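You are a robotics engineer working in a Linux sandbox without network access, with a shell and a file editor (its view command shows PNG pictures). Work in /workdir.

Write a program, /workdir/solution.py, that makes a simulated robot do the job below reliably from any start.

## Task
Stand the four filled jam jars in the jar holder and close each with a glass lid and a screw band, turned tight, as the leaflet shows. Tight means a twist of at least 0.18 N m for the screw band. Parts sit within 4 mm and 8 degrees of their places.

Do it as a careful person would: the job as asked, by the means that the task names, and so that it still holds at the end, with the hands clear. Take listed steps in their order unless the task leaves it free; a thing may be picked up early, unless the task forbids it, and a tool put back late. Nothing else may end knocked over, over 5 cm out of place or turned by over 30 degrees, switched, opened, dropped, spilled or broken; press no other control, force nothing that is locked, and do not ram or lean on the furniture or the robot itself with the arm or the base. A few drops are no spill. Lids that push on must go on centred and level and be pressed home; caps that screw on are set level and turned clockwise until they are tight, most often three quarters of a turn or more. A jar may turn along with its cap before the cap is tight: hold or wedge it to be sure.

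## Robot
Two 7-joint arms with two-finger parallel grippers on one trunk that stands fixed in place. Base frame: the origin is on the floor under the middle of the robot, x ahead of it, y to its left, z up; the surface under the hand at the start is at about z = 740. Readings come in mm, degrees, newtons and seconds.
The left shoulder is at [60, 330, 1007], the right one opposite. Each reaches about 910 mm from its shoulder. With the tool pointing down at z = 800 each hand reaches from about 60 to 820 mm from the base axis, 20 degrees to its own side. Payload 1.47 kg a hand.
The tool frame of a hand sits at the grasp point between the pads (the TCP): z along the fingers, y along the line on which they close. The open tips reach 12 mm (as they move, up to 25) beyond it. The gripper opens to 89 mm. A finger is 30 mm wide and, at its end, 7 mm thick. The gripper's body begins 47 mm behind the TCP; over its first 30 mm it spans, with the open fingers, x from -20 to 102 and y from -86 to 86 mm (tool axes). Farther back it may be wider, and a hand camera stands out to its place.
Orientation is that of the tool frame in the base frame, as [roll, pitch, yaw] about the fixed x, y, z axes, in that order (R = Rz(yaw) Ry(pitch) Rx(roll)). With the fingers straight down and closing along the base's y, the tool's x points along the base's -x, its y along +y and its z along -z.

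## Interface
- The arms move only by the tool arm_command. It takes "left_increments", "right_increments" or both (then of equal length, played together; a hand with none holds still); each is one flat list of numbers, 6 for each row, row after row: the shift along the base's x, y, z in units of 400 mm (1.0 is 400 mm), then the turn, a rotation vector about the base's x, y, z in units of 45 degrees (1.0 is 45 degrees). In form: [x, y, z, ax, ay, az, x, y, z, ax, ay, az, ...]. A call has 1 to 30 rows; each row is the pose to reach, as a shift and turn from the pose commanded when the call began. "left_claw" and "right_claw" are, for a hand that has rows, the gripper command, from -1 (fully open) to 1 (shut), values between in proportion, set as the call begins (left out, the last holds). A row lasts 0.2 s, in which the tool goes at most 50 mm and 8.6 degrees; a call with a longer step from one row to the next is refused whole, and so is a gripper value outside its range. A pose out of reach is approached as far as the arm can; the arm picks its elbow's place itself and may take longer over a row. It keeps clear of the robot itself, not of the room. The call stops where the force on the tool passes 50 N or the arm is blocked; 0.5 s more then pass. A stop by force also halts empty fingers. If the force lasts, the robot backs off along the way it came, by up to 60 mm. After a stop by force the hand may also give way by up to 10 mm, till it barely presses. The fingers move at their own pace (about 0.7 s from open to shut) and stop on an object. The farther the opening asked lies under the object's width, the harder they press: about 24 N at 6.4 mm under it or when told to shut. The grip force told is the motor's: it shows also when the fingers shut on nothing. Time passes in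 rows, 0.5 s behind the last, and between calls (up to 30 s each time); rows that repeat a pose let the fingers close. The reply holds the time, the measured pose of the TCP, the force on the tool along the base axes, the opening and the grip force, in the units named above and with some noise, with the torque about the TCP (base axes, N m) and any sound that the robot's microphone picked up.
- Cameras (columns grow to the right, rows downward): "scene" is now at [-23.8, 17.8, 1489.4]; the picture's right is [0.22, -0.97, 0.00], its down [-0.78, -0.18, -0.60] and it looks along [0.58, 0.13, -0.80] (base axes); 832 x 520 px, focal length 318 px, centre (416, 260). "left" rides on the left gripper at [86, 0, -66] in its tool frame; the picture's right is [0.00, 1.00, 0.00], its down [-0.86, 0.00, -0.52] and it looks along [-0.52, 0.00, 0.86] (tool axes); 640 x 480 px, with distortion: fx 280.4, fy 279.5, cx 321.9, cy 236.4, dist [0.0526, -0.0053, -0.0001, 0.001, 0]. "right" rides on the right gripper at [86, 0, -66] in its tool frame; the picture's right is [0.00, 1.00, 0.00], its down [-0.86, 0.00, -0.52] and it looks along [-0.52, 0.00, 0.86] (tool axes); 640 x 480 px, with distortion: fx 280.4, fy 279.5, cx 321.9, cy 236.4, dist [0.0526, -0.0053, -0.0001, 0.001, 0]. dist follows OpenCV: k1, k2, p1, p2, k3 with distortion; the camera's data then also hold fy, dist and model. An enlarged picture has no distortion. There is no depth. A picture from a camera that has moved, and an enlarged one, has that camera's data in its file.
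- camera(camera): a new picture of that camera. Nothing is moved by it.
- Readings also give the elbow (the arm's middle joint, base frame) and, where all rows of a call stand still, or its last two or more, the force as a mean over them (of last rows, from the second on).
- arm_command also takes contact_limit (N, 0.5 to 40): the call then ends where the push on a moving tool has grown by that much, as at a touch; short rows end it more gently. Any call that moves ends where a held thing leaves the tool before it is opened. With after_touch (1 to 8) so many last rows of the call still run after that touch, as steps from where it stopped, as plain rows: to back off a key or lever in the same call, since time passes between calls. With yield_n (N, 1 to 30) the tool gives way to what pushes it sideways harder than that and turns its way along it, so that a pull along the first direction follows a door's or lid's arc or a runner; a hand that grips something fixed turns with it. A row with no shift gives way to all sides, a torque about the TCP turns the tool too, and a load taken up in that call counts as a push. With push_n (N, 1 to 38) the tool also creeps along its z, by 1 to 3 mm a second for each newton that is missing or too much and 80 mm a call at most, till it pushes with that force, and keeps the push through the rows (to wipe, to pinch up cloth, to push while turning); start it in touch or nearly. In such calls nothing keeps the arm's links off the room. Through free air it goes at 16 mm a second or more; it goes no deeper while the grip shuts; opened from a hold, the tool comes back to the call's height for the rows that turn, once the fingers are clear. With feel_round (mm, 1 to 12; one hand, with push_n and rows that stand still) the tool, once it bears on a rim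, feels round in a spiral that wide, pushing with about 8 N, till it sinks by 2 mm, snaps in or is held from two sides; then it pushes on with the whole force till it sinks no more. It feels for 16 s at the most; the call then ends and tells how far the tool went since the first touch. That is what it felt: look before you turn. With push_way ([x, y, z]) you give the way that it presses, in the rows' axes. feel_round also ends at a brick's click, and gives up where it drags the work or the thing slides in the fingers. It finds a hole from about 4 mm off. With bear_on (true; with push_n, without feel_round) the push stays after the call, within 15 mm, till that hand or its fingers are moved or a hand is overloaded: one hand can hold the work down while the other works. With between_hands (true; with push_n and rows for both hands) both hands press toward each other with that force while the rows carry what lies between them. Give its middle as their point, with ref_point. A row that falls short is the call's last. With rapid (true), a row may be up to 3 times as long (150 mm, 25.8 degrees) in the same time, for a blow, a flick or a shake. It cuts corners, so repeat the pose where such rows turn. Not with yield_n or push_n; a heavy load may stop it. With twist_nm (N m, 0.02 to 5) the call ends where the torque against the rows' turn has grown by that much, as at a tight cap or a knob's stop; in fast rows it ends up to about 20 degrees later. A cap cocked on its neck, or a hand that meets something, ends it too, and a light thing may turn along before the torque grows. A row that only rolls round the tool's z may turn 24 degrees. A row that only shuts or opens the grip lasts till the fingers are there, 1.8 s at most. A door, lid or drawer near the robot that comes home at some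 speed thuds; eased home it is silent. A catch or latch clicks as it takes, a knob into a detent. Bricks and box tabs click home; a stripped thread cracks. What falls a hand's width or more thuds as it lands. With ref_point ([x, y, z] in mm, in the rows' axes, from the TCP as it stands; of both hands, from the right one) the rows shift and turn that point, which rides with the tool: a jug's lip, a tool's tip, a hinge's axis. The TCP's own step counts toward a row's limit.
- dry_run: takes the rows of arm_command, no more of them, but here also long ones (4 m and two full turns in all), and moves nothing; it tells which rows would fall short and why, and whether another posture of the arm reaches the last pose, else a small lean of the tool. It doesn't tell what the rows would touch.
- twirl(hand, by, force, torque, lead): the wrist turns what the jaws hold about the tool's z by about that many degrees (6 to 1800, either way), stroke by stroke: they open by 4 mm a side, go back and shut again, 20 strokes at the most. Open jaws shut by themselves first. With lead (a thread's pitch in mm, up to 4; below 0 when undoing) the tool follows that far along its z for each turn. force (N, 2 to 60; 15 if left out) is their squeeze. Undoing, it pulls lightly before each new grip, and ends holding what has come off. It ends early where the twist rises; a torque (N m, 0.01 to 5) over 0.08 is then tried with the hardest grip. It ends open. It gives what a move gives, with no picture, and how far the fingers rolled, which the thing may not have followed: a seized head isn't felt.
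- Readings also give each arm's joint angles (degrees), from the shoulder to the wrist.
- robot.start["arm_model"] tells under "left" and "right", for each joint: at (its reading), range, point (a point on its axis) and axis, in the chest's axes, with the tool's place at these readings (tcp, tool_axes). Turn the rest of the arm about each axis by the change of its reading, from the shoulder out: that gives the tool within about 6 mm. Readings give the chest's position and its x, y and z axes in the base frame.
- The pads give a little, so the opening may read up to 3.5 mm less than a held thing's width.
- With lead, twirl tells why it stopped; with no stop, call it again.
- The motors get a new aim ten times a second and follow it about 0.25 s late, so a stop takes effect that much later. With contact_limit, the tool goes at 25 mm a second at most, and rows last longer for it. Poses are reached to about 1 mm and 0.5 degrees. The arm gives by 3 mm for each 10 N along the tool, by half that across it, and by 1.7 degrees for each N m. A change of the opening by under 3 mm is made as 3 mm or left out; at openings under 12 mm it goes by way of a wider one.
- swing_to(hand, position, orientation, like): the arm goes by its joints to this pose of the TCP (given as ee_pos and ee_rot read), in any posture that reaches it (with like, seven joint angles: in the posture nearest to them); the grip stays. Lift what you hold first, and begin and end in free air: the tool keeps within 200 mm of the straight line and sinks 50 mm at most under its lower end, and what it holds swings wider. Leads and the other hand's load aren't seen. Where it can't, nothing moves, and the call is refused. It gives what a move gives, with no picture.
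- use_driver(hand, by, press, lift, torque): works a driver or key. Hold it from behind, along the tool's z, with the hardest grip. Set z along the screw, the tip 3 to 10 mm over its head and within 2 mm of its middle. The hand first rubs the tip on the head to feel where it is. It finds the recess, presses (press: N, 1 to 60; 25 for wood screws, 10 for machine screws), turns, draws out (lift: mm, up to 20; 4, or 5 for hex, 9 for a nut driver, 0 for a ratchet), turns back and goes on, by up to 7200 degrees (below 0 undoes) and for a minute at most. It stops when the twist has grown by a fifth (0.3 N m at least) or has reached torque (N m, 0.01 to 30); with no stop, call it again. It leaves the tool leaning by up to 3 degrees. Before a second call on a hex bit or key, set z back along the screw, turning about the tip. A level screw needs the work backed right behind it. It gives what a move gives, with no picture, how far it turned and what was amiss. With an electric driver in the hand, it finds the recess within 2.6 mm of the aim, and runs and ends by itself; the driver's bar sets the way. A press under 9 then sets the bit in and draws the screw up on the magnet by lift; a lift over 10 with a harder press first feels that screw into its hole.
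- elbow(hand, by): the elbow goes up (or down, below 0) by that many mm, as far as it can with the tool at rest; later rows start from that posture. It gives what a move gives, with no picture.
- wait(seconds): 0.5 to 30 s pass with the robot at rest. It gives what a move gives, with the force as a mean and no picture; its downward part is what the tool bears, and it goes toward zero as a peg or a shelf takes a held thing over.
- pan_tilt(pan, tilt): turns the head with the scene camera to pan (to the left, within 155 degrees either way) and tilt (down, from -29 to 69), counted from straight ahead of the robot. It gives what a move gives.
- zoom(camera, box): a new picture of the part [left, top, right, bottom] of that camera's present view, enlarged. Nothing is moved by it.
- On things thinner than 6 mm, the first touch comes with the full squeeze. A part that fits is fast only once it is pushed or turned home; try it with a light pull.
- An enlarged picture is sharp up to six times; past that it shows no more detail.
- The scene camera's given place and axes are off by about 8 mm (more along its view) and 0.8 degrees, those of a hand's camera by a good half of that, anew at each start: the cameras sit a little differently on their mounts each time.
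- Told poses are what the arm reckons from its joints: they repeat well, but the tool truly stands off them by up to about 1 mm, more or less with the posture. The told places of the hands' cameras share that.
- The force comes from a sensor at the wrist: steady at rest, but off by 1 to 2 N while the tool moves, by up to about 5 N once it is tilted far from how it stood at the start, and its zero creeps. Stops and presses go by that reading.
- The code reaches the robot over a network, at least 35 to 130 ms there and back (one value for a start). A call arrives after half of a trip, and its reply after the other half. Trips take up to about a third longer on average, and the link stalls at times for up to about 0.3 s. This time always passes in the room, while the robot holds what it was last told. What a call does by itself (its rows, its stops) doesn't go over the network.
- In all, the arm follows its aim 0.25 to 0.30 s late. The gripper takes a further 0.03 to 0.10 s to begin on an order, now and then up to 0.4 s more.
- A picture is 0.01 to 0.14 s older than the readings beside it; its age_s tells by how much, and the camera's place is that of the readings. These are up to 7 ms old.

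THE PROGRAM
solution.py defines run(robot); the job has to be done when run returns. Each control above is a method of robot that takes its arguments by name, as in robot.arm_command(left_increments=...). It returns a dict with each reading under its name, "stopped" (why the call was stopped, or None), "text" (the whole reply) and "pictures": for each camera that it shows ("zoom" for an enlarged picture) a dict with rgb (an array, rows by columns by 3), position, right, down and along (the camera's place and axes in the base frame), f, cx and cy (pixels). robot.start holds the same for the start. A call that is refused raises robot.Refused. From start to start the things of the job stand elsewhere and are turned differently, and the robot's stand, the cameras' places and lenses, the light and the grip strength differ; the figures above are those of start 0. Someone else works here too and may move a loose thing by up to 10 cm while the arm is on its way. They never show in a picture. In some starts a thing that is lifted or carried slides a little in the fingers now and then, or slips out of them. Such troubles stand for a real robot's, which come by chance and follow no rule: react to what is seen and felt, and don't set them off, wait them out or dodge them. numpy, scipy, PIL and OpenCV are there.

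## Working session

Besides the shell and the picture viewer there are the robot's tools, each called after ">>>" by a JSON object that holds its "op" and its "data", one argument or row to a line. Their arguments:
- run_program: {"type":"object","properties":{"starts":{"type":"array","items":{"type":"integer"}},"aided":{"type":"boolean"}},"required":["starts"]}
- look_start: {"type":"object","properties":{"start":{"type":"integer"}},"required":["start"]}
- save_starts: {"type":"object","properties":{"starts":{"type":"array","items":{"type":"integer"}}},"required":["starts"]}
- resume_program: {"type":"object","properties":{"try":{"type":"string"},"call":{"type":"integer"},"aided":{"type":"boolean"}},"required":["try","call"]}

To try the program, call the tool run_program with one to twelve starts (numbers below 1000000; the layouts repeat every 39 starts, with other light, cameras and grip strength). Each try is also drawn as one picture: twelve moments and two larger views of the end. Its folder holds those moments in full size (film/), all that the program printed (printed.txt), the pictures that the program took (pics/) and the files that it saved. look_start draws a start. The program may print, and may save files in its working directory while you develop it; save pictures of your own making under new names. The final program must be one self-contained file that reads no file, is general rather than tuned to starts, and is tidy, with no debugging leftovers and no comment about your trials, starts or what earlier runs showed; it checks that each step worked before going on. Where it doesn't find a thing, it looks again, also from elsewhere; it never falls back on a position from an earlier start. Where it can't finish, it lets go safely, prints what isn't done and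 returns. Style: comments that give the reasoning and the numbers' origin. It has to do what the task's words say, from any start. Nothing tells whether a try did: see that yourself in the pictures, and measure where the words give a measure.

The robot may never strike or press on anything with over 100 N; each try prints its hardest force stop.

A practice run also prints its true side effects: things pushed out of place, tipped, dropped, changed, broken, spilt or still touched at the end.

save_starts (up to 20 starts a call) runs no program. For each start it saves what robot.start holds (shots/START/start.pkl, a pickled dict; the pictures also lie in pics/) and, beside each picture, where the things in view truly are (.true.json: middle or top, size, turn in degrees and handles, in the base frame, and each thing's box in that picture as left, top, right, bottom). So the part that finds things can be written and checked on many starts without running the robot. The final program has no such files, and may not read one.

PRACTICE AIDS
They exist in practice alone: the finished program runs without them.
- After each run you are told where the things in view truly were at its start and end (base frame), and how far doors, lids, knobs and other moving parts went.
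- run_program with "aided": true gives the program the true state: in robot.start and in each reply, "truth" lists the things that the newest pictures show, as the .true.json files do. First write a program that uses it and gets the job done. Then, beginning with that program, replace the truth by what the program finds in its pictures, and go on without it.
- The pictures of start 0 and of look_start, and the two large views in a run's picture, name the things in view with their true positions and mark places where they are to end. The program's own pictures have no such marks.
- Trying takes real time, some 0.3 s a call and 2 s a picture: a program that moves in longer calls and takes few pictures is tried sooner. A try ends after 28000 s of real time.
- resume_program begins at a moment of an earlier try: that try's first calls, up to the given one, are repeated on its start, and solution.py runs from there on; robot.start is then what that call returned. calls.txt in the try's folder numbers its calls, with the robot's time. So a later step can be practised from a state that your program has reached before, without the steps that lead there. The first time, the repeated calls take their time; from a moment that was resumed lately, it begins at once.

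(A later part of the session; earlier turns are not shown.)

View /workdir/runs/002_start0/pics/001_zoom.png

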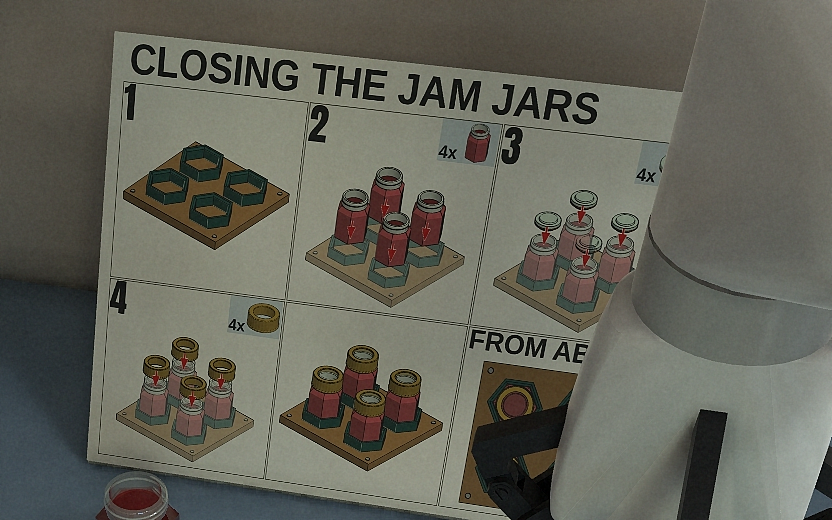

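View /workdir/runs/002_start0/pics/002_zoom.png

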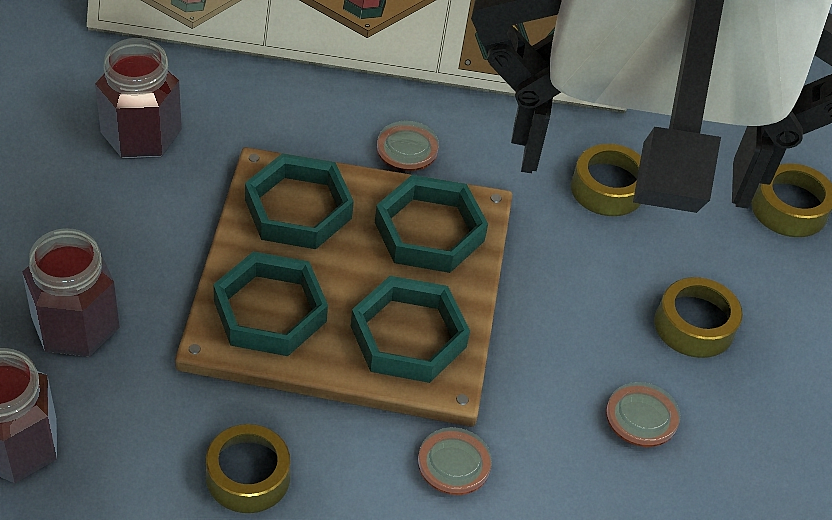

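View /workdir/runs/002_start0/pics/004_zoom.png

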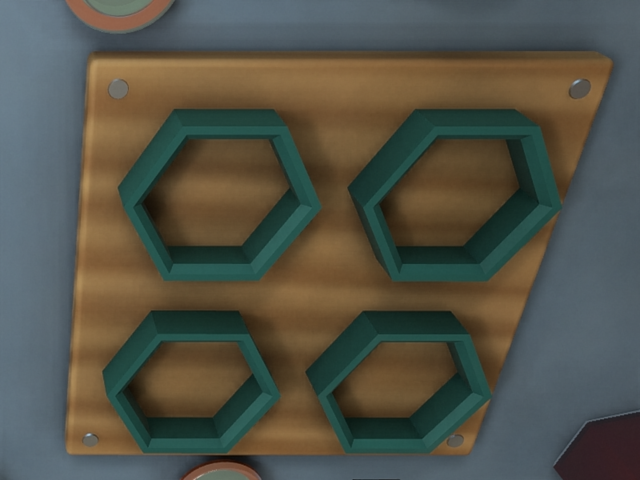

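View /workdir/runs/002_start0/pics/005_zoom.png

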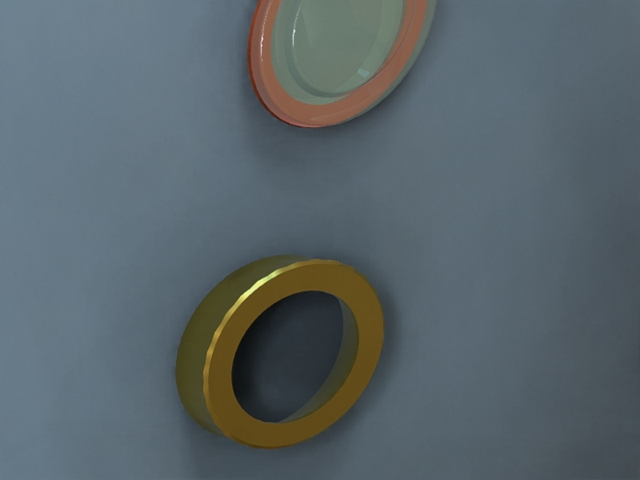

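View /workdir/runs/002_start0/pics/006_zoom.png

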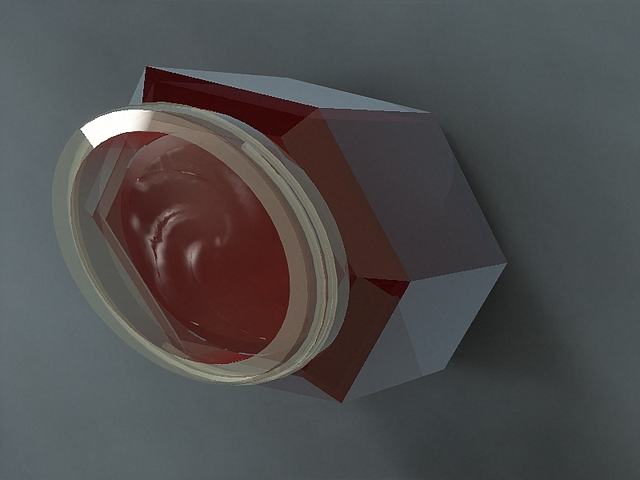

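View /workdir/runs/002_start0/film.png

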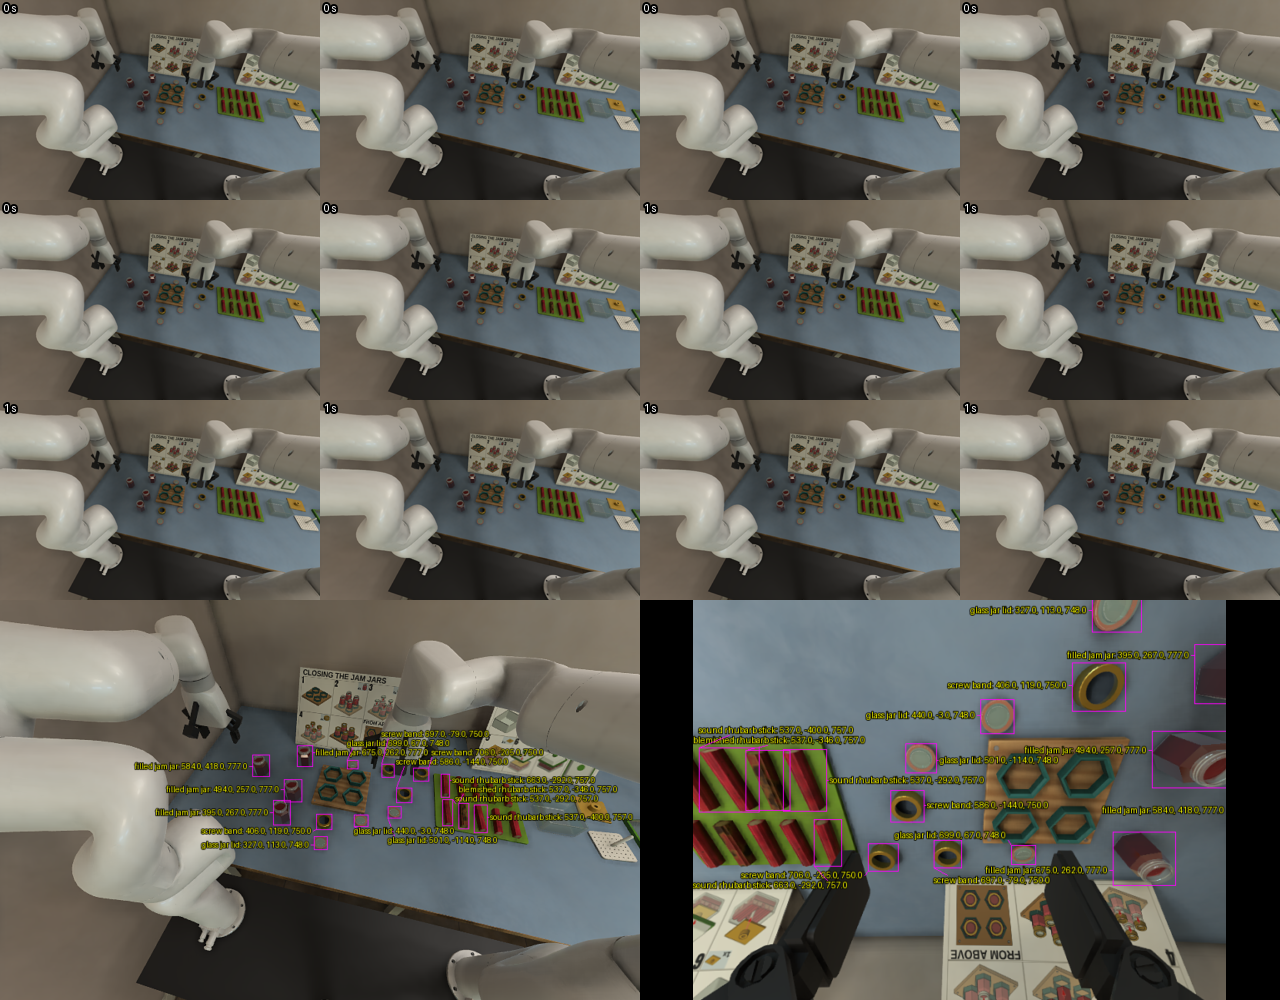

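```bash
cd /workdir; mkdir -p dev out; cat > dev/mont.py <<'EOF'
import pickle, numpy as np, cv2, json
for g in range(0,20,4):
    ims=[]
    for s in range(g,g+4):
        d=pickle.load(open(f'shots/{s}/start.pkl','rb'))
        im=d['pictures']['scene']['rgb'][:,:,::-1].copy()
        cv2.putText(im,str(s),(10,30),0,1,(0,255,255),2)
        ims.append(im)
    cv2.imwrite(f'out/m{g}.png',np.vstack([np.hstack(ims[:2]),np.hstack(ims[2:])]))
for s in range(20):
    d=pickle.load(open(f'shots/{s}/start.pkl','rb'))
    print(s,d['left_ee_pos'],d['left_ee_rot'],d['right_ee_pos'],d['right_ee_rot'],d['head pan, tilt'],d['chest position'],d['left_joint angles'],d['right_joint angles'])
    T={}
    for c in ['scene','left','right']:
        for t in json.load(open(f'shots/{s}/pics/000_{c}.true.json'))['things']:
            T[(t['name'],tuple(t['centre']))]=t
    for n in sorted(set(k[0] for k in T)):
        print('    ',n,[ (tuple(int(v) for v in t['centre'])) for k,t in T.items() if k[0]==n], set((tuple(t['size']),t.get('tilt')) for k,t in T.items() if k[0]==n) if 'jar' in n or 'band' in n else '')
EOF
python3 dev/mont.py
```

```text
0 [465.3, 440.8, 1017.9] [180.0, 0.0, -179.9] [459.9, -53.8, 1013.2] [180.0, 0.0, 180.0] [12.8, 53.3] [-0.1, -0.1, 1007.0] [-64.8, -16.0, 44.4, 120.0, 11.7, 72.0, 154.8] [29.5, 1.6, 5.2, 107.4, -0.2, 71.0, -145.3]
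     blemished rhubarb stick [(537, -346, 757)] 
     filled jam jar [(395, 267, 777), (494, 257, 777), (675, 262, 777), (584, 418, 777)] {((60.0, 52.0, 74.0), 0)}
     glass jar lid [(501, -114, 748), (327, 113, 748), (440, -3, 748), (699, 67, 748)] {((44.0, 44.0, 16.0), 0)}
     screw band [(406, 119, 750), (586, -144, 750), (706, -205, 750), (697, -79, 750)] {((51.0, 52.0, 20.0), 0)}
     sound rhubarb stick [(537, -292, 757), (663, -292, 757), (537, -400, 757)] 
1 [424.0, 186.2, 1002.9] [-180.0, -0.1, -179.8] [375.5, -111.8, 1076.7] [-180.0, 0.0, -180.0] [4.5, 56.7] [0.1, -0.0, 1007.0] [75.4, -24.8, -46.4, 127.0, -18.6, 71.6, -142.0] [55.9, -19.5, -17.6, 117.5, -5.9, 81.2, -139.8]
     filled jam jar [(425, 141, 777), (633, 256, 777), (666, 74, 777), (484, 324, 777)] {((60.0, 52.0, 74.0), 0)}
     glass jar lid [(564, -246, 748), (651, -244, 748), (424, -67, 748), (718, -52, 748)] {((44.0, 44.0, 16.0), 0)}
     screw band [(583, -342, 750), (315, -114, 750), (289, -257, 750), (808, -325, 750)] {((51.0, 52.0, 20.0), 0)}
2 [359.7, 291.7, 1095.9] [179.9, 0.0, -179.8] [382.0, -86.8, 1063.2] [180.0, 0.0, -180.0] [12.9, 52.4] [0.1, 0.1, 1007.2] [57.2, -42.9, -31.7, 125.0, -21.1, 93.2, -148.1] [45.4, -14.9, -7.3, 116.5, -1.9, 78.3, -141.2]
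     blemished rhubarb stick [(537, -346, 757)] 
     filled jam jar [(337, 245, 777), (507, 268, 777), (641, 293, 777), (699, 390, 777)] {((60.0, 52.0, 74.0), 0)}
     glass jar lid [(394, -19, 748), (728, 112, 748), (565, -65, 748), (398, 63, 748)] {((44.0, 44.0, 16.0), 0)}
     screw band [(621, -142, 750), (471, -145, 750), (809, -158, 750), (723, -90, 750)] {((51.0, 52.0, 20.0), 0)}
     sound rhubarb stick [(537, -292, 757)] 
3 [455.2, 240.8, 1006.9] [-179.9, 0.1, 179.8] [425.0, -183.6, 1039.2] [-179.9, 0.1, -179.9] [-5.3, 41.1] [0.2, -0.1, 1007.1] [77.6, -26.9, -55.3, 123.9, -22.7, 73.4, -148.0] [81.4, -27.6, -48.6, 121.3, -20.9, 78.6, -139.4]
     blemished rhubarb stick [(587, -446, 757)] 
     filled jam jar [(512, 244, 777), (627, 214, 777), (773, 23, 777), (738, 259, 777)] {((60.0, 52.0, 74.0), 0)}
     glass jar lid [(543, 146, 748), (650, -243, 748), (655, 130, 748), (783, 140, 748)] {((44.0, 44.0, 16.0), 0)}
     screw band [(574, -272, 750), (489, -27, 750), (775, -221, 750), (759, -127, 750)] {((51.0, 52.0, 20.0), 0)}
     sound rhubarb stick [(587, -392, 757)] 
4 [435.1, 157.9, 1024.1] [180.0, 0.1, 180.0] [463.4, -171.4, 993.7] [179.9, 0.1, 179.8] [-9.6, 53.1] [0.0, -0.2, 1007.1] [39.7, -13.1, -13.6, 120.9, -3.2, 71.7, -152.5] [98.4, -24.9, -67.4, 120.2, -24.2, 71.4, -138.5]
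     blemished rhubarb stick [(537, -496, 757)] 
     filled jam jar [(480, 123, 777), (698, 182, 777), (724, -153, 777), (663, 272, 777)] {((60.0, 52.0, 74.0), 0)}
     glass jar lid [(578, -235, 748), (380, -6, 748), (795, -407, 748), (689, -291, 748)] {((44.0, 44.0, 16.0), 0)}
     screw band [(417, -115, 750), (485, -247, 750), (290, -268, 750), (715, -14, 750)] {((51.0, 52.0, 20.0), 0)}
     sound rhubarb stick [(537, -442, 757), (663, -442, 757), (663, -496, 757)] 
5 [397.9, 237.4, 1046.8] [-180.0, 0.0, -179.9] [455.4, -83.3, 994.8] [-180.0, 0.0, 180.0] [3.3, 53.7] [-0.0, -0.0, 1007.0] [50.1, -29.0, -27.5, 127.6, -13.2, 78.8, -151.7] [26.3, -1.7, 5.5, 114.2, 0.2, 67.4, -148.2]
     blemished rhubarb stick [(537, -446, 757)] 
     filled jam jar [(413, 166, 777), (338, 307, 777), (647, 187, 777), (693, 364, 777)] {((60.0, 52.0, 74.0), 0)}
     glass jar lid [(722, -102, 748), (714, 72, 748), (541, -189, 748), (436, -118, 748)] {((44.0, 44.0, 16.0), 0)}
     screw band [(352, -180, 750), (373, 41, 750), (710, -254, 750), (483, -291, 750)] {((51.0, 52.0, 20.0), 0)}
     sound rhubarb stick [(537, -392, 757), (663, -392, 757)] 
6 [438.7, 149.0, 1020.9] [-180.0, 0.0, -179.9] [419.8, -194.8, 1046.6] [-180.0, 0.0, -180.0] [0.3, 55.0] [-0.1, 0.1, 1007.3] [39.9, -11.6, -13.2, 120.0, -2.8, 71.2, -152.0] [81.6, -30.8, -48.2, 121.5, -22.8, 80.9, -138.5]
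     blemished rhubarb stick [(537, -396, 757)] 
     filled jam jar [(725, 110, 777), (479, 243, 777), (590, 228, 777), (288, 255, 777)] {((60.0, 52.0, 74.0), 0)}
     glass jar lid [(415, 16, 748), (596, -134, 748), (354, -77, 748), (730, -51, 748)] {((44.0, 44.0, 16.0), 0)}
     screw band [(436, -114, 750), (777, -314, 750), (505, -229, 750), (618, -244, 750)] {((51.0, 52.0, 20.0), 0)}
     sound rhubarb stick [(537, -342, 757), (537, -450, 757), (663, -342, 757)] 
7 [454.2, 197.7, 1076.9] [179.9, -0.1, -179.9] [353.8, -602.3, 1007.9] [180.0, 0.0, 180.0] [0.0, 52.4] [0.0, 0.1, 1006.9] [64.7, -16.4, -39.5, 111.5, -10.5, 81.5, -152.0] [-39.4, -14.7, -3.2, 125.4, -0.9, 69.2, 137.9]
     blemished rhubarb stick [(587, -496, 757)] 
     filled jam jar [(624, 94, 777), (392, 139, 777), (779, -67, 777), (573, 256, 777)] {((60.0, 52.0, 74.0), 0)}
     glass jar lid [(396, -108, 748), (476, 13, 748), (470, -178, 748), (789, -145, 748)] {((44.0, 44.0, 16.0), 0)}
     screw band [(595, -282, 750), (716, -291, 750), (690, -201, 750), (803, -357, 750)] {((51.0, 52.0, 20.0), 0)}
     sound rhubarb stick [(587, -604, 757), (587, -550, 757), (587, -658, 757)] 
8 [489.4, 213.0, 988.4] [180.0, 0.0, -180.0] [422.7, -188.1, 1010.0] [180.0, 0.0, 180.0] [0.1, 51.5] [-0.1, -0.0, 1007.0] [103.5, -32.7, -74.5, 117.5, -32.6, 74.9, -138.8] [81.2, -28.5, -50.2, 126.1, -22.4, 74.3, -138.9]
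     blemished rhubarb stick [(587, -446, 757)] 
     filled jam jar [(616, 230, 777), (457, 141, 777), (708, 176, 777), (749, 333, 777)] {((60.0, 52.0, 74.0), 0)}
     glass jar lid [(912, -244, 748), (608, -197, 748), (473, -124, 748), (785, 5, 748)] {((44.0, 44.0, 16.0), 0)}
     screw band [(436, -39, 750), (598, -278, 750), (487, -290, 750), (769, -176, 750)] {((51.0, 52.0, 20.0), 0)}
     sound rhubarb stick [(587, -392, 757), (587, -500, 757), (713, -392, 757)] 
9 [434.8, 158.5, 1016.7] [180.0, 0.0, -179.9] [425.1, -182.7, 1027.9] [-180.0, 0.0, -179.9] [7.5, 54.6] [-0.1, 0.0, 1007.2] [74.9, -18.3, -44.5, 121.6, -13.4, 72.1, -143.9] [81.6, -27.5, -49.3, 122.9, -21.1, 76.8, -139.3]
     blemished rhubarb stick [(537, -396, 757)] 
     filled jam jar [(654, 246, 777), (347, 331, 777), (578, 374, 777), (414, 28, 777)] {((60.0, 52.0, 74.0), 0)}
     glass jar lid [(724, 8, 748), (413, -231, 748), (686, -112, 748), (718, 136, 748)] {((44.0, 44.0, 16.0), 0)}
     screw band [(545, -220, 750), (322, 25, 750), (698, -245, 750), (789, -228, 750)] {((51.0, 52.0, 20.0), 0)}
     sound rhubarb stick [(537, -342, 757), (663, -342, 757), (537, -450, 757)] 
10 [452.5, 386.9, 1051.6] [-180.0, 0.0, -180.0] [454.4, -87.3, 1027.4] [-180.0, 0.0, 180.0] [2.0, 52.7] [0.2, -0.1, 1006.9] [-72.8, -29.3, 51.5, 118.5, 22.8, 81.4, 151.2] [26.1, -3.1, 5.3, 110.4, 0.3, 72.7, -148.7]
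     blemished rhubarb stick [(537, -346, 757)] 
     filled jam jar [(526, 345, 777), (743, 448, 777), (713, 179, 777), (649, 295, 777)] {((60.0, 52.0, 74.0), 0)}
     glass jar lid [(387, 84, 748), (723, 17, 748), (590, -84, 748), (502, 247, 748)] {((44.0, 44.0, 16.0), 0)}
     screw band [(513, -77, 750), (407, -129, 750), (543, -203, 750), (725, -186, 750)] {((51.0, 52.0, 20.0), 0)}
     sound rhubarb stick [(537, -292, 757), (663, -292, 757), (537, -400, 757)] 
11 [427.7, 175.9, 1041.0] [180.0, 0.0, 179.9] [364.7, -142.9, 1092.7] [-179.9, 0.0, -180.0] [8.1, 53.4] [0.0, 0.1, 1007.0] [39.4, -16.1, -14.6, 120.8, -4.2, 74.9, -153.6] [58.7, -25.2, -20.9, 118.8, -8.8, 85.1, -139.7]
     filled jam jar [(433, 129, 777), (553, 316, 777), (639, 190, 777), (655, 393, 777)] {((60.0, 52.0, 74.0), 0)}
     glass jar lid [(631, -95, 748), (881, -241, 748), (757, -134, 748), (773, 33, 748)] {((44.0, 44.0, 16.0), 0)}
     screw band [(380, -154, 750), (482, -109, 750), (665, -197, 750), (769, -227, 750)] {((51.0, 52.0, 20.0), 0)}
     sound rhubarb stick [(587, -342, 757)] 
12 [440.6, 303.6, 1005.8] [-180.0, 0.0, -180.0] [383.1, -83.2, 1065.1] [179.9, 0.1, 180.0] [9.3, 51.2] [0.1, 0.1, 1007.1] [53.6, -25.9, -42.3, 128.5, -18.0, 72.1, -160.1] [45.6, -14.3, -7.2, 115.6, -1.8, 78.5, -141.0]
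     blemished rhubarb stick [(537, -296, 757)] 
     filled jam jar [(717, 338, 777), (512, 493, 777), (725, 117, 777), (569, 311, 777)] {((60.0, 52.0, 74.0), 0)}
     glass jar lid [(573, -57, 748), (404, -70, 748), (422, 232, 748), (665, -10, 748)] {((44.0, 44.0, 16.0), 0)}
     screw band [(488, -142, 750), (800, -216, 750), (738, -28, 750), (658, -137, 750)] {((51.0, 52.0, 20.0), 0)}
     sound rhubarb stick [(537, -242, 757), (537, -350, 757), (663, -242, 757)] 
13 [466.8, 314.8, 1050.6] [-179.9, 0.0, 180.0] [449.2, -108.2, 1026.9] [180.0, 0.0, -180.0] [4.2, 54.0] [-0.0, -0.0, 1007.0] [51.4, -19.8, -42.0, 117.5, -13.3, 77.8, -166.0] [30.1, -5.9, -0.4, 113.6, 0.0, 72.3, -150.3]
     blemished rhubarb stick [(537, -446, 757)] 
     filled jam jar [(461, 214, 777), (585, 190, 777), (779, 199, 777), (588, 286, 777)] {((60.0, 52.0, 74.0), 0)}
     glass jar lid [(510, -150, 748), (723, 2, 748), (650, -206, 748), (338, -86, 748)] {((44.0, 44.0, 16.0), 0)}
     screw band [(385, -171, 750), (398, 7, 750), (722, -89, 750), (568, -279, 750)] {((51.0, 52.0, 20.0), 0)}
     sound rhubarb stick [(537, -392, 757), (663, -392, 757)] 
14 [404.3, 225.3, 1096.0] [-180.0, 0.0, -179.9] [495.5, -104.5, 1054.6] [180.0, 0.0, -179.9] [-2.3, 52.6] [0.1, -0.1, 1006.9] [60.6, -28.3, -32.8, 117.5, -14.9, 87.0, -148.1] [17.1, 2.1, 10.5, 100.1, -0.4, 77.8, -152.4]
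     blemished rhubarb stick [(537, -396, 757)] 
     filled jam jar [(479, 291, 777), (728, 392, 777), (709, -52, 777), (590, 272, 777)] {((60.0, 52.0, 74.0), 0)}
     glass jar lid [(401, -120, 748), (593, -131, 748), (680, 206, 748), (756, -222, 748)] {((44.0, 44.0, 16.0), 0)}
     screw band [(395, 55, 750), (678, -137, 750), (516, -194, 750), (677, -237, 750)] {((51.0, 52.0, 20.0), 0)}
     sound rhubarb stick [(537, -342, 757), (663, -342, 757), (663, -396, 757)] 
15 [416.2, 202.2, 1064.7] [-180.0, 0.0, -179.9] [431.2, -169.6, 1035.1] [-180.0, 0.1, -180.0] [0.9, 52.2] [-0.1, 0.2, 1007.0] [37.9, -20.3, -15.1, 120.4, -5.3, 79.3, -155.2] [82.5, -24.4, -49.6, 120.2, -18.9, 76.8, -140.0]
     blemished rhubarb stick [(537, -496, 757)] 
     filled jam jar [(715, 76, 777), (612, 118, 777), (482, 88, 777), (697, 249, 777)] {((60.0, 52.0, 74.0), 0)}
     glass jar lid [(443, -313, 748), (444, -249, 748), (832, -333, 748), (591, -360, 748)] {((44.0, 44.0, 16.0), 0)}
     screw band [(641, -278, 750), (407, -41, 750), (750, -319, 750), (726, -17, 750)] {((51.0, 52.0, 20.0), 0)}
     sound rhubarb stick [(537, -442, 757)] 
16 [441.0, 140.0, 990.7] [180.0, 0.0, -180.0] [360.8, -151.4, 1084.8] [180.0, 0.0, -179.9] [-3.3, 54.3] [-0.1, -0.0, 1006.9] [55.3, -10.3, -27.0, 122.9, -5.1, 66.4, -149.3] [58.8, -27.3, -21.4, 121.4, -9.7, 84.3, -139.5]
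     filled jam jar [(402, 250, 777), (649, 292, 777), (358, -7, 777), (343, 108, 777)] {((60.0, 52.0, 74.0), 0)}
     glass jar lid [(550, 148, 748), (469, -173, 748), (679, -142, 748), (785, -218, 748)] {((44.0, 44.0, 16.0), 0)}
     screw band [(695, -57, 750), (529, -293, 750), (689, -240, 750), (807, -348, 750)] {((51.0, 52.0, 20.0), 0)}
     sound rhubarb stick [(537, -392, 757)] 
17 [438.3, 148.0, 1007.9] [179.8, 0.2, 179.8] [389.7, -249.3, 1070.0] [180.0, 0.0, 180.0] [-6.2, 55.6] [-0.0, -0.2, 1007.0] [39.8, -11.2, -12.9, 121.9, -2.9, 69.1, -152.1] [74.2, -41.2, -41.9, 124.2, -26.1, 89.0, -139.4]
     blemished rhubarb stick [(537, -496, 757)] 
     filled jam jar [(410, 31, 777), (500, 169, 777), (694, 118, 777), (710, 252, 777)] {((60.0, 52.0, 74.0), 0)}
     glass jar lid [(388, -100, 748), (673, -211, 748), (555, 85, 748), (563, -256, 748)] {((44.0, 44.0, 16.0), 0)}
     screw band [(272, -222, 750), (477, -230, 750), (412, -335, 750), (715, -343, 750)] {((51.0, 52.0, 20.0), 0)}
     sound rhubarb stick [(537, -442, 757)] 
18 [404.4, 225.6, 1096.0] [180.0, 0.0, -180.0] [443.1, -135.2, 994.8] [180.0, 0.1, 180.0] [-1.3, 52.7] [0.0, 0.0, 1007.1] [52.4, -26.2, -27.1, 117.7, -11.6, 86.1, -151.4] [52.7, -9.5, -24.2, 121.7, -4.2, 67.0, -149.6]
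     blemished rhubarb stick [(587, -446, 757)] 
     filled jam jar [(374, 249, 777), (492, 321, 777), (752, 88, 777), (654, 186, 777)] {((60.0, 52.0, 74.0), 0)}
     glass jar lid [(560, 143, 748), (446, -15, 748), (743, -154, 748), (658, -263, 748)] {((44.0, 44.0, 16.0), 0)}
     screw band [(531, -153, 750), (612, -165, 750), (542, -289, 750), (848, -262, 750)] {((51.0, 52.0, 20.0), 0)}
     sound rhubarb stick [(587, -392, 757), (713, -392, 757)] 
19 [496.3, 436.9, 1021.3] [179.9, 0.0, 180.0] [451.7, -97.6, 1034.5] [-179.9, 0.1, -179.9] [15.6, 50.3] [0.1, 0.1, 1007.0] [-83.5, -13.9, 63.7, 113.9, 13.0, 72.8, 155.7] [30.5, -4.6, 0.2, 110.9, -0.1, 73.7, -149.3]
     blemished rhubarb stick [(537, -346, 757)] 
     filled jam jar [(357, 334, 777), (592, 320, 777), (593, 230, 777), (777, 423, 777)] {((60.0, 52.0, 74.0), 0)}
     glass jar lid [(476, 240, 748), (395, 105, 748), (727, 161, 748), (730, 46, 748)] {((44.0, 44.0, 16.0), 0)}
     screw band [(718, -79, 750), (597, -164, 750), (493, -87, 750), (739, -182, 750)] {((51.0, 52.0, 20.0), 0)}
     sound rhubarb stick [(537, -292, 757), (663, -292, 757), (537, -400, 757)] 
```

View /workdir/out/m0.png

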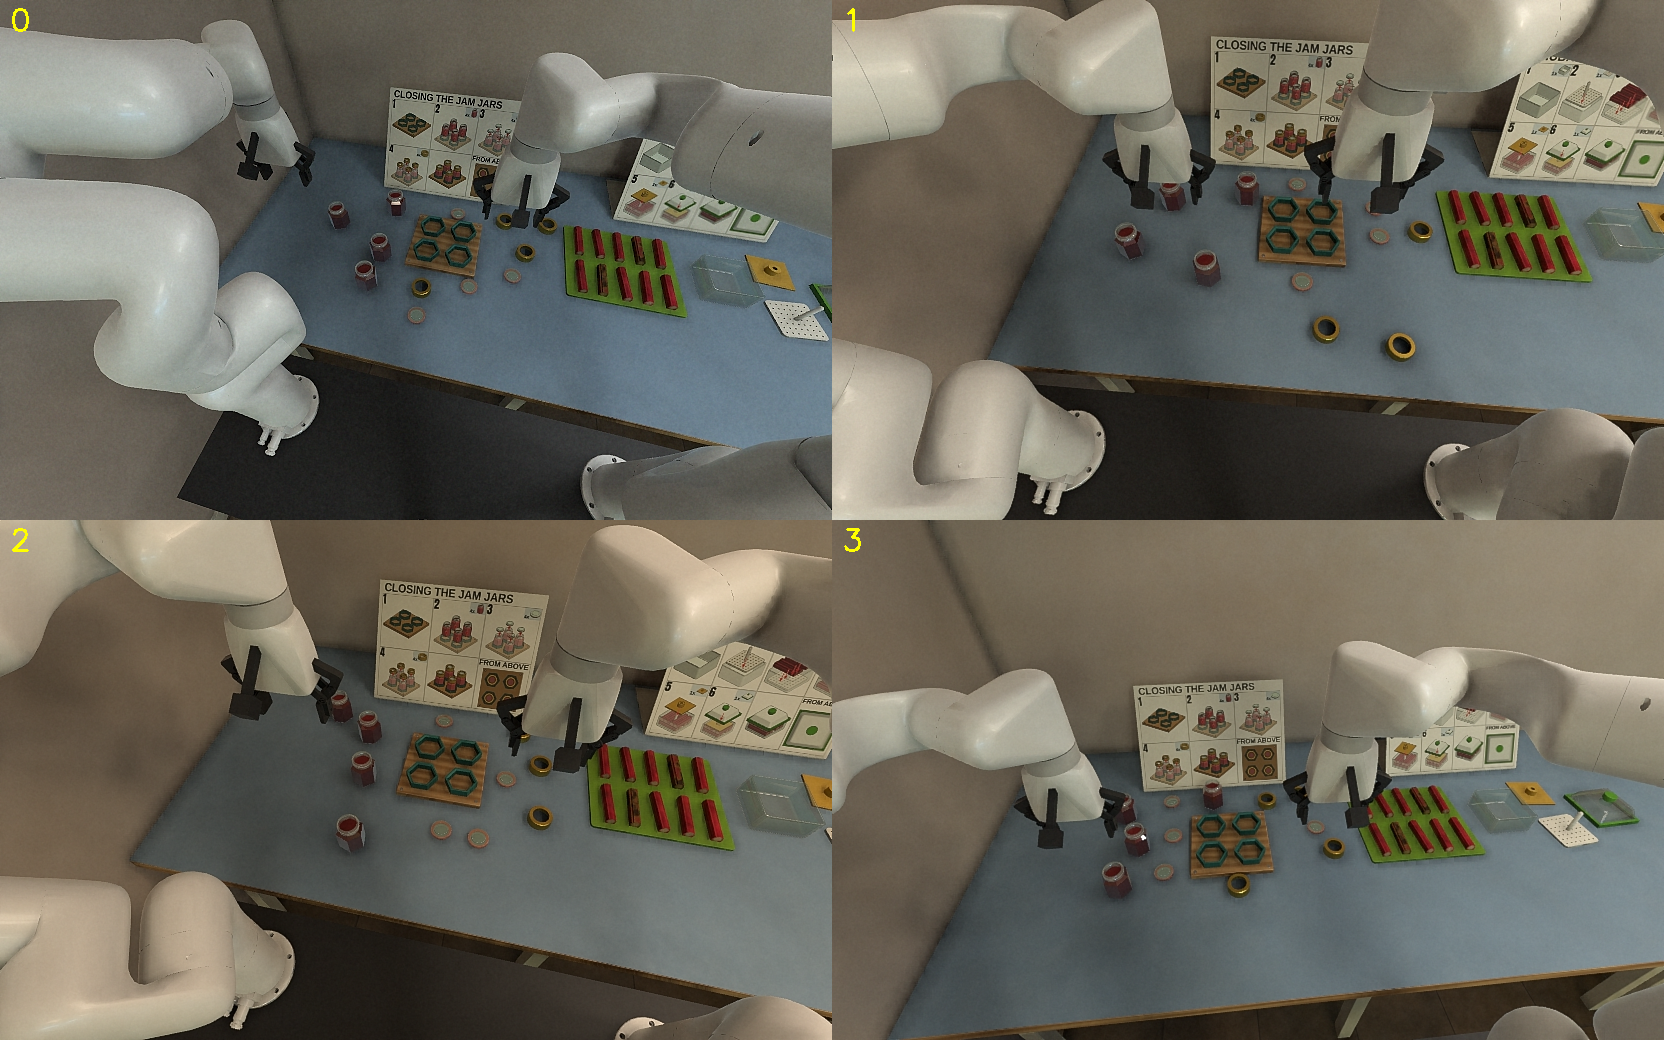

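View /workdir/out/m4.png

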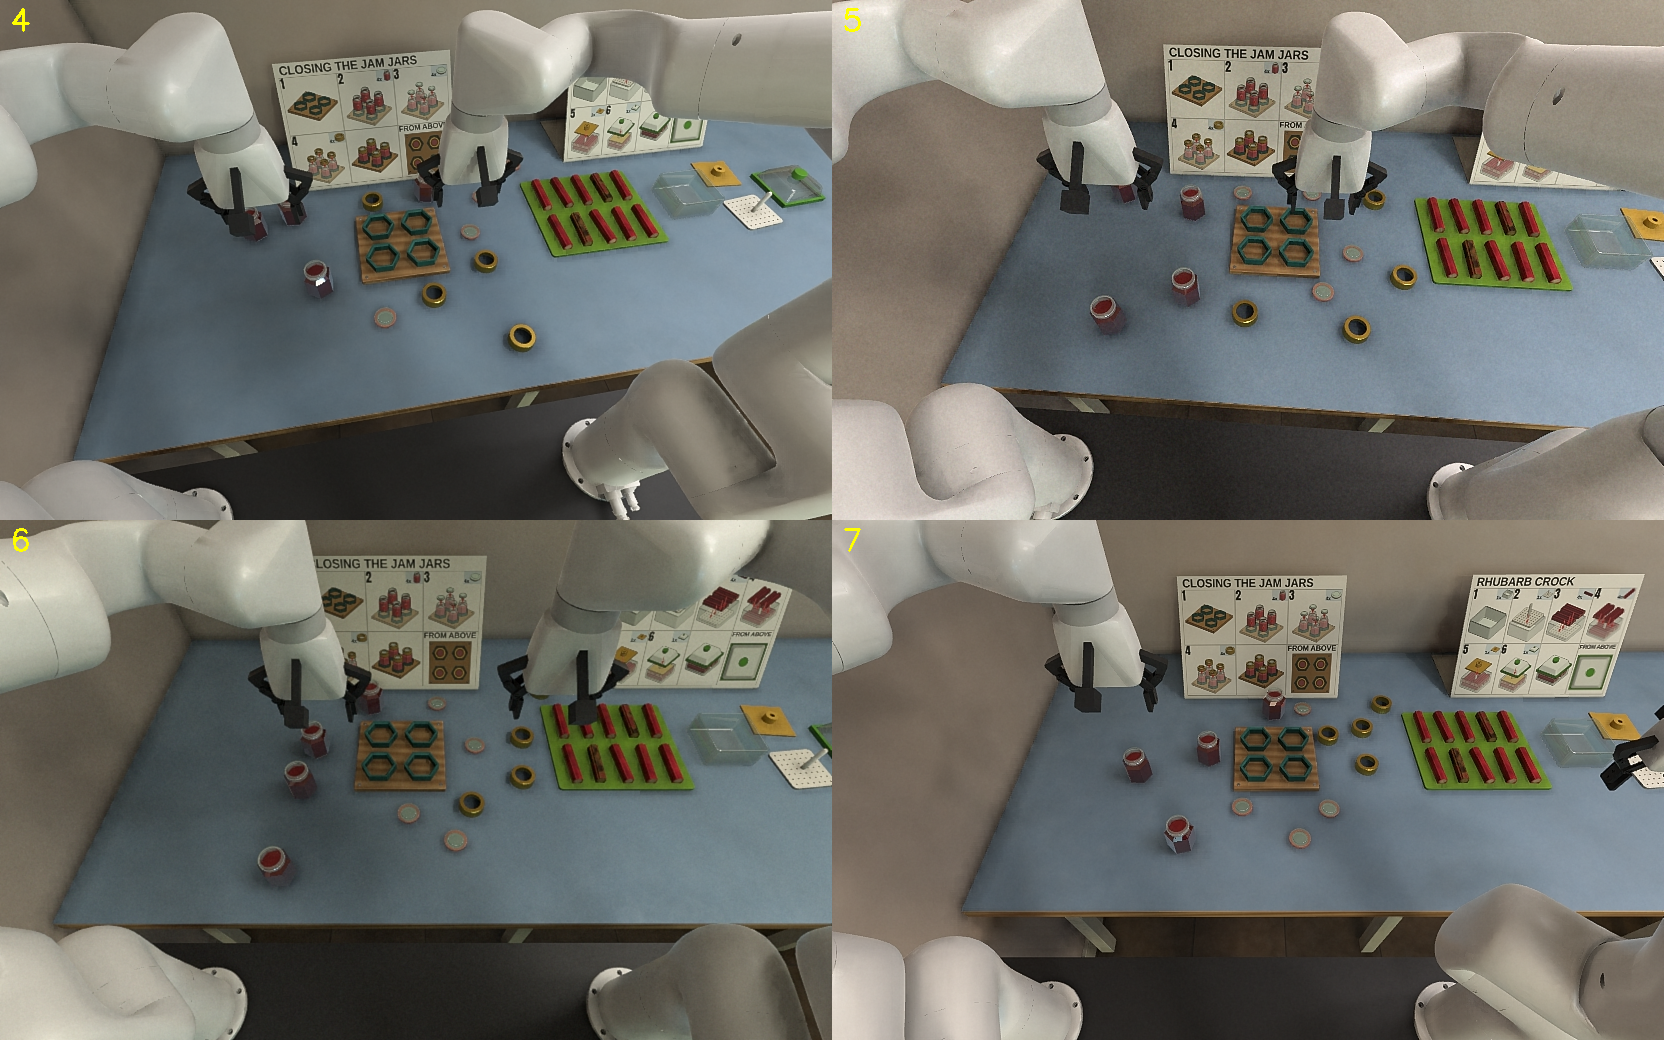

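View /workdir/out/m8.png

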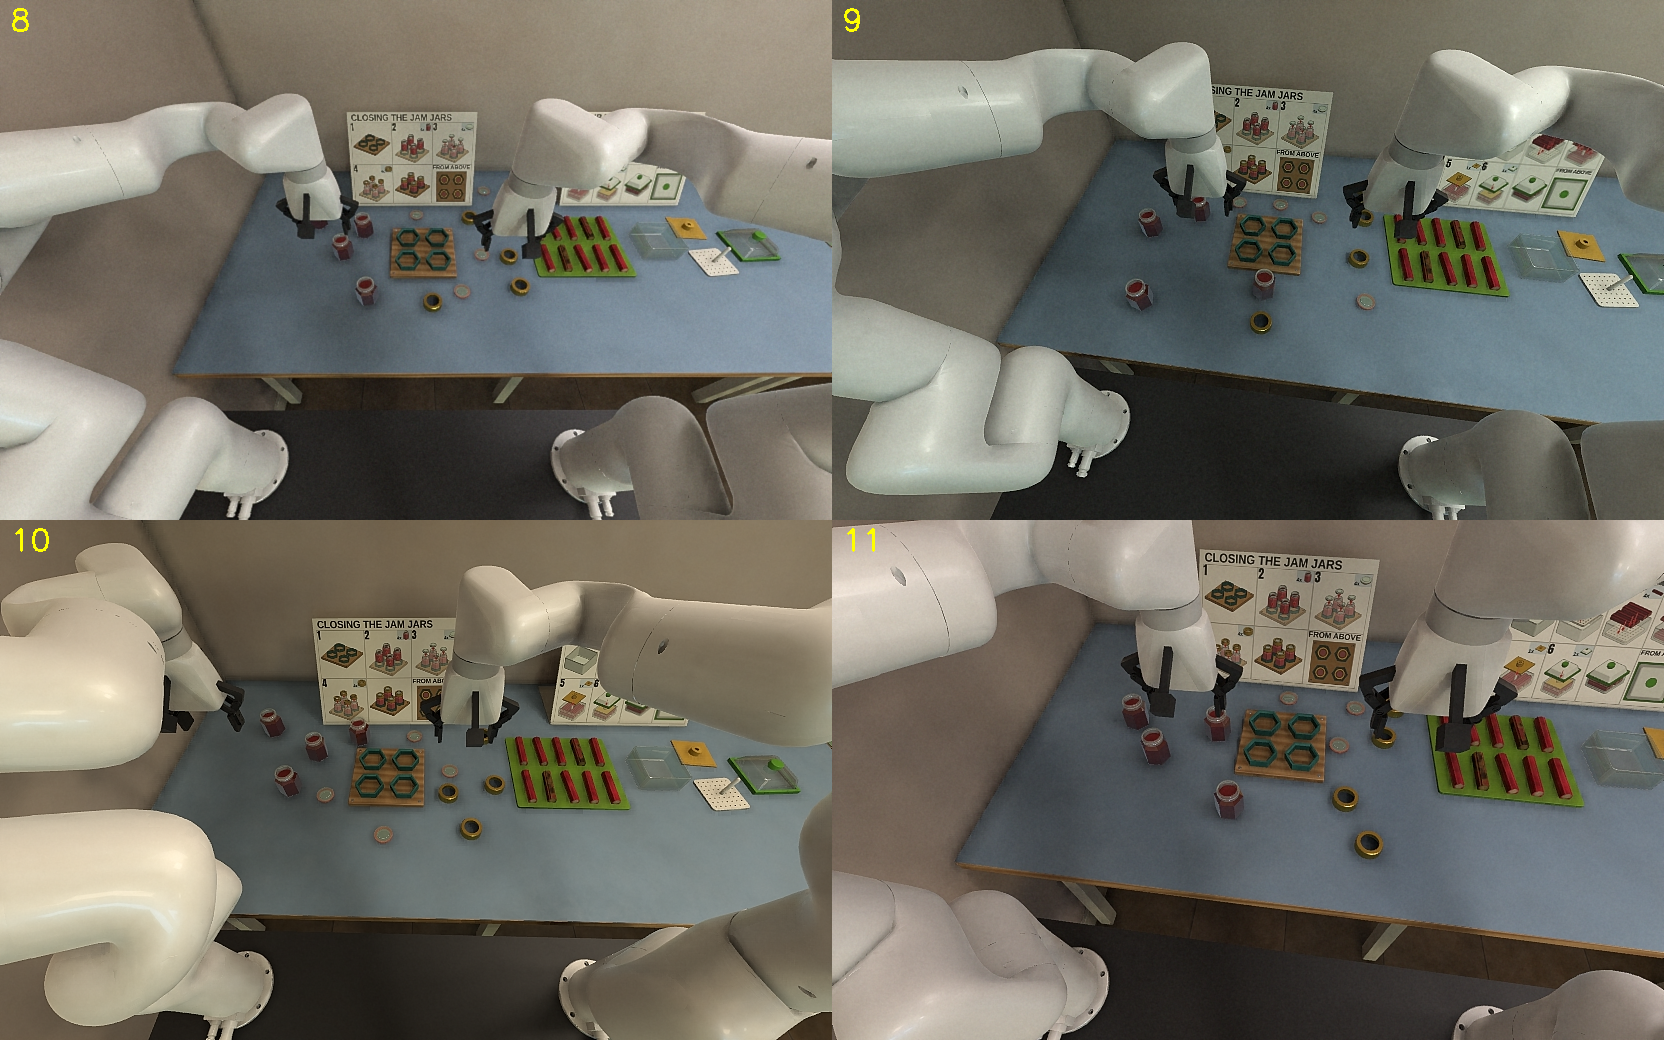

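```bash
cd /workdir; cat > dev/info.py <<'EOF'
import pickle, numpy as np, cv2, json
for s in range(20):
    d=pickle.load(open(f'shots/{s}/start.pkl','rb'))
    if s==0:
        print(d.keys())
        for c,p in d['pictures'].items(): print(c,{k:v for k,v in p.items() if k!='rgb'})
    p=d['pictures']
    print(s,p['scene']['position'],p['scene']['f'],p['scene']['rgb'].shape,'|',p['left']['f'],p['left']['cx'],p['left']['cy'],p['left'].get('dist'),p['right']['f'],p['left']['rgb'].shape)
EOF
python3 dev/info.py
```

```text
dict_keys(['stopped', 'text', 't', 'left_ee_pos', 'left_ee_rot', 'left_ft_force', 'left_moment', 'left_finger_gap', 'left_finger_force', 'left_joint angles', 'left_elbow', 'right_ee_pos', 'right_ee_rot', 'right_ft_force', 'right_moment', 'right_finger_gap', 'right_finger_force', 'right_joint angles', 'right_elbow', 'chest position', 'chest axes', 'head pan, tilt', 'pictures', 'arm_model'])
scene {'position': array([ -23.8,   17.8, 1489.4]), 'right': array([ 0.2228, -0.9749,  0.    ]), 'down': array([-0.7812, -0.1785, -0.5982]), 'along': array([ 0.5832,  0.1333, -0.8014]), 'f': 317.9, 'cx': 416.0, 'cy': 260.0, 'age_s': 0.02}
right {'position': array([ 372.7,  -53.7, 1079. ]), 'right': array([ 4.e-04,  1.e+00, -4.e-04]), 'down': array([ 8.558e-01, -1.000e-04,  5.173e-01]), 'along': array([ 5.173e-01, -5.000e-04, -8.558e-01]), 'f': 280.4, 'cx': 321.9, 'cy': 236.4, 'fy': 279.5, 'dist': array([ 0.0526, -0.0053, -0.0001,  0.001 ,  0.    ]), 'model': 'radial', 'age_s': 0.036}
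left {'position': array([ 379.1,  440.3, 1083.9]), 'right': array([-0.    ,  1.    , -0.0011]), 'down': array([8.561e-01, 5.000e-04, 5.169e-01]), 'along': array([ 0.5169, -0.0009, -0.8561]), 'f': 280.4, 'cx': 321.9, 'cy': 236.4, 'fy': 279.5, 'dist': array([ 0.0526, -0.0053, -0.0001,  0.001 ,  0.    ]), 'model': 'radial', 'age_s': 0.04}
0 [ -23.8   17.8 1489.4] 317.9 (520, 832, 3) | 280.4 321.9 236.4 [ 0.0526 -0.0053 -0.0001  0.001   0.    ] 280.4 (480, 640, 3)
1 [ -26.1    5.9 1484.8] 390.0 (520, 832, 3) | 280.4 321.9 236.4 [ 0.0526 -0.0053 -0.0001  0.001   0.    ] 280.4 (480, 640, 3)
2 [ -22.9   18.1 1490.8] 391.6 (520, 832, 3) | 280.4 321.9 236.4 [ 0.0526 -0.0053 -0.0001  0.001   0.    ] 280.4 (480, 640, 3)
3 [ -10.2   -8.6 1507.8] 383.2 (520, 832, 3) | 280.4 321.9 236.4 [ 0.0526 -0.0053 -0.0001  0.001   0.    ] 280.4 (480, 640, 3)
4 [ -22.8  -13.3 1489.7] 406.5 (520, 832, 3) | 280.4 321.9 236.4 [ 0.0526 -0.0053 -0.0001  0.001   0.    ] 280.4 (480, 640, 3)
5 [ -22.5    4.6 1488.8] 411.7 (520, 832, 3) | 280.4 321.9 236.4 [ 0.0526 -0.0053 -0.0001  0.001   0.    ] 280.4 (480, 640, 3)
6 [-2.390e+01  4.000e-01  1.487e+03] 412.9 (520, 832, 3) | 280.4 321.9 236.4 [ 0.0526 -0.0053 -0.0001  0.001   0.    ] 280.4 (480, 640, 3)
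7 [-2.0900e+01  1.0000e-01  1.4907e+03] 409.6 (520, 832, 3) | 280.4 321.9 236.4 [ 0.0526 -0.0053 -0.0001  0.001   0.    ] 280.4 (480, 640, 3)
8 [-1.9900e+01  1.0000e-01  1.4919e+03] 314.5 (520, 832, 3) | 280.4 321.9 236.4 [ 0.0526 -0.0053 -0.0001  0.001   0.    ] 280.4 (480, 640, 3)
9 [ -24.1   10.3 1487.6] 333.2 (520, 832, 3) | 280.4 321.9 236.4 [ 0.0526 -0.0053 -0.0001  0.001   0.    ] 280.4 (480, 640, 3)
10 [ -21.3    2.8 1490.3] 346.0 (520, 832, 3) | 280.4 321.9 236.4 [ 0.0526 -0.0053 -0.0001  0.001   0.    ] 280.4 (480, 640, 3)
11 [ -22.8   11.3 1489.2] 421.4 (520, 832, 3) | 280.4 321.9 236.4 [ 0.0526 -0.0053 -0.0001  0.001   0.    ] 280.4 (480, 640, 3)
12 [ -20.5   13.3 1492.3] 334.1 (520, 832, 3) | 280.4 321.9 236.4 [ 0.0526 -0.0053 -0.0001  0.001   0.    ] 280.4 (480, 640, 3)
13 [ -22.9    5.8 1488.4] 350.0 (520, 832, 3) | 280.4 321.9 236.4 [ 0.0526 -0.0053 -0.0001  0.001   0.    ] 280.4 (480, 640, 3)
14 [ -21.2   -3.2 1490.3] 362.6 (520, 832, 3) | 280.4 321.9 236.4 [ 0.0526 -0.0053 -0.0001  0.001   0.    ] 280.4 (480, 640, 3)
15 [-2.070e+01  1.200e+00  1.491e+03] 349.8 (520, 832, 3) | 280.4 321.9 236.4 [ 0.0526 -0.0053 -0.0001  0.001   0.    ] 280.4 (480, 640, 3)
16 [ -23.2   -4.6 1488. ] 390.7 (520, 832, 3) | 280.4 321.9 236.4 [ 0.0526 -0.0053 -0.0001  0.001   0.    ] 280.4 (480, 640, 3)
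17 [ -25.    -8.5 1486.3] 415.2 (520, 832, 3) | 280.4 321.9 236.4 [ 0.0526 -0.0053 -0.0001  0.001   0.    ] 280.4 (480, 640, 3)
18 [ -21.2   -1.9 1490.2] 379.8 (520, 832, 3) | 280.4 321.9 236.4 [ 0.0526 -0.0053 -0.0001  0.001   0.    ] 280.4 (480, 640, 3)
19 [ -21.7   22.4 1493.7] 403.1 (520, 832, 3) | 280.4 321.9 236.4 [ 0.0526 -0.0053 -0.0001  0.001   0.    ] 280.4 (480, 640, 3)
```

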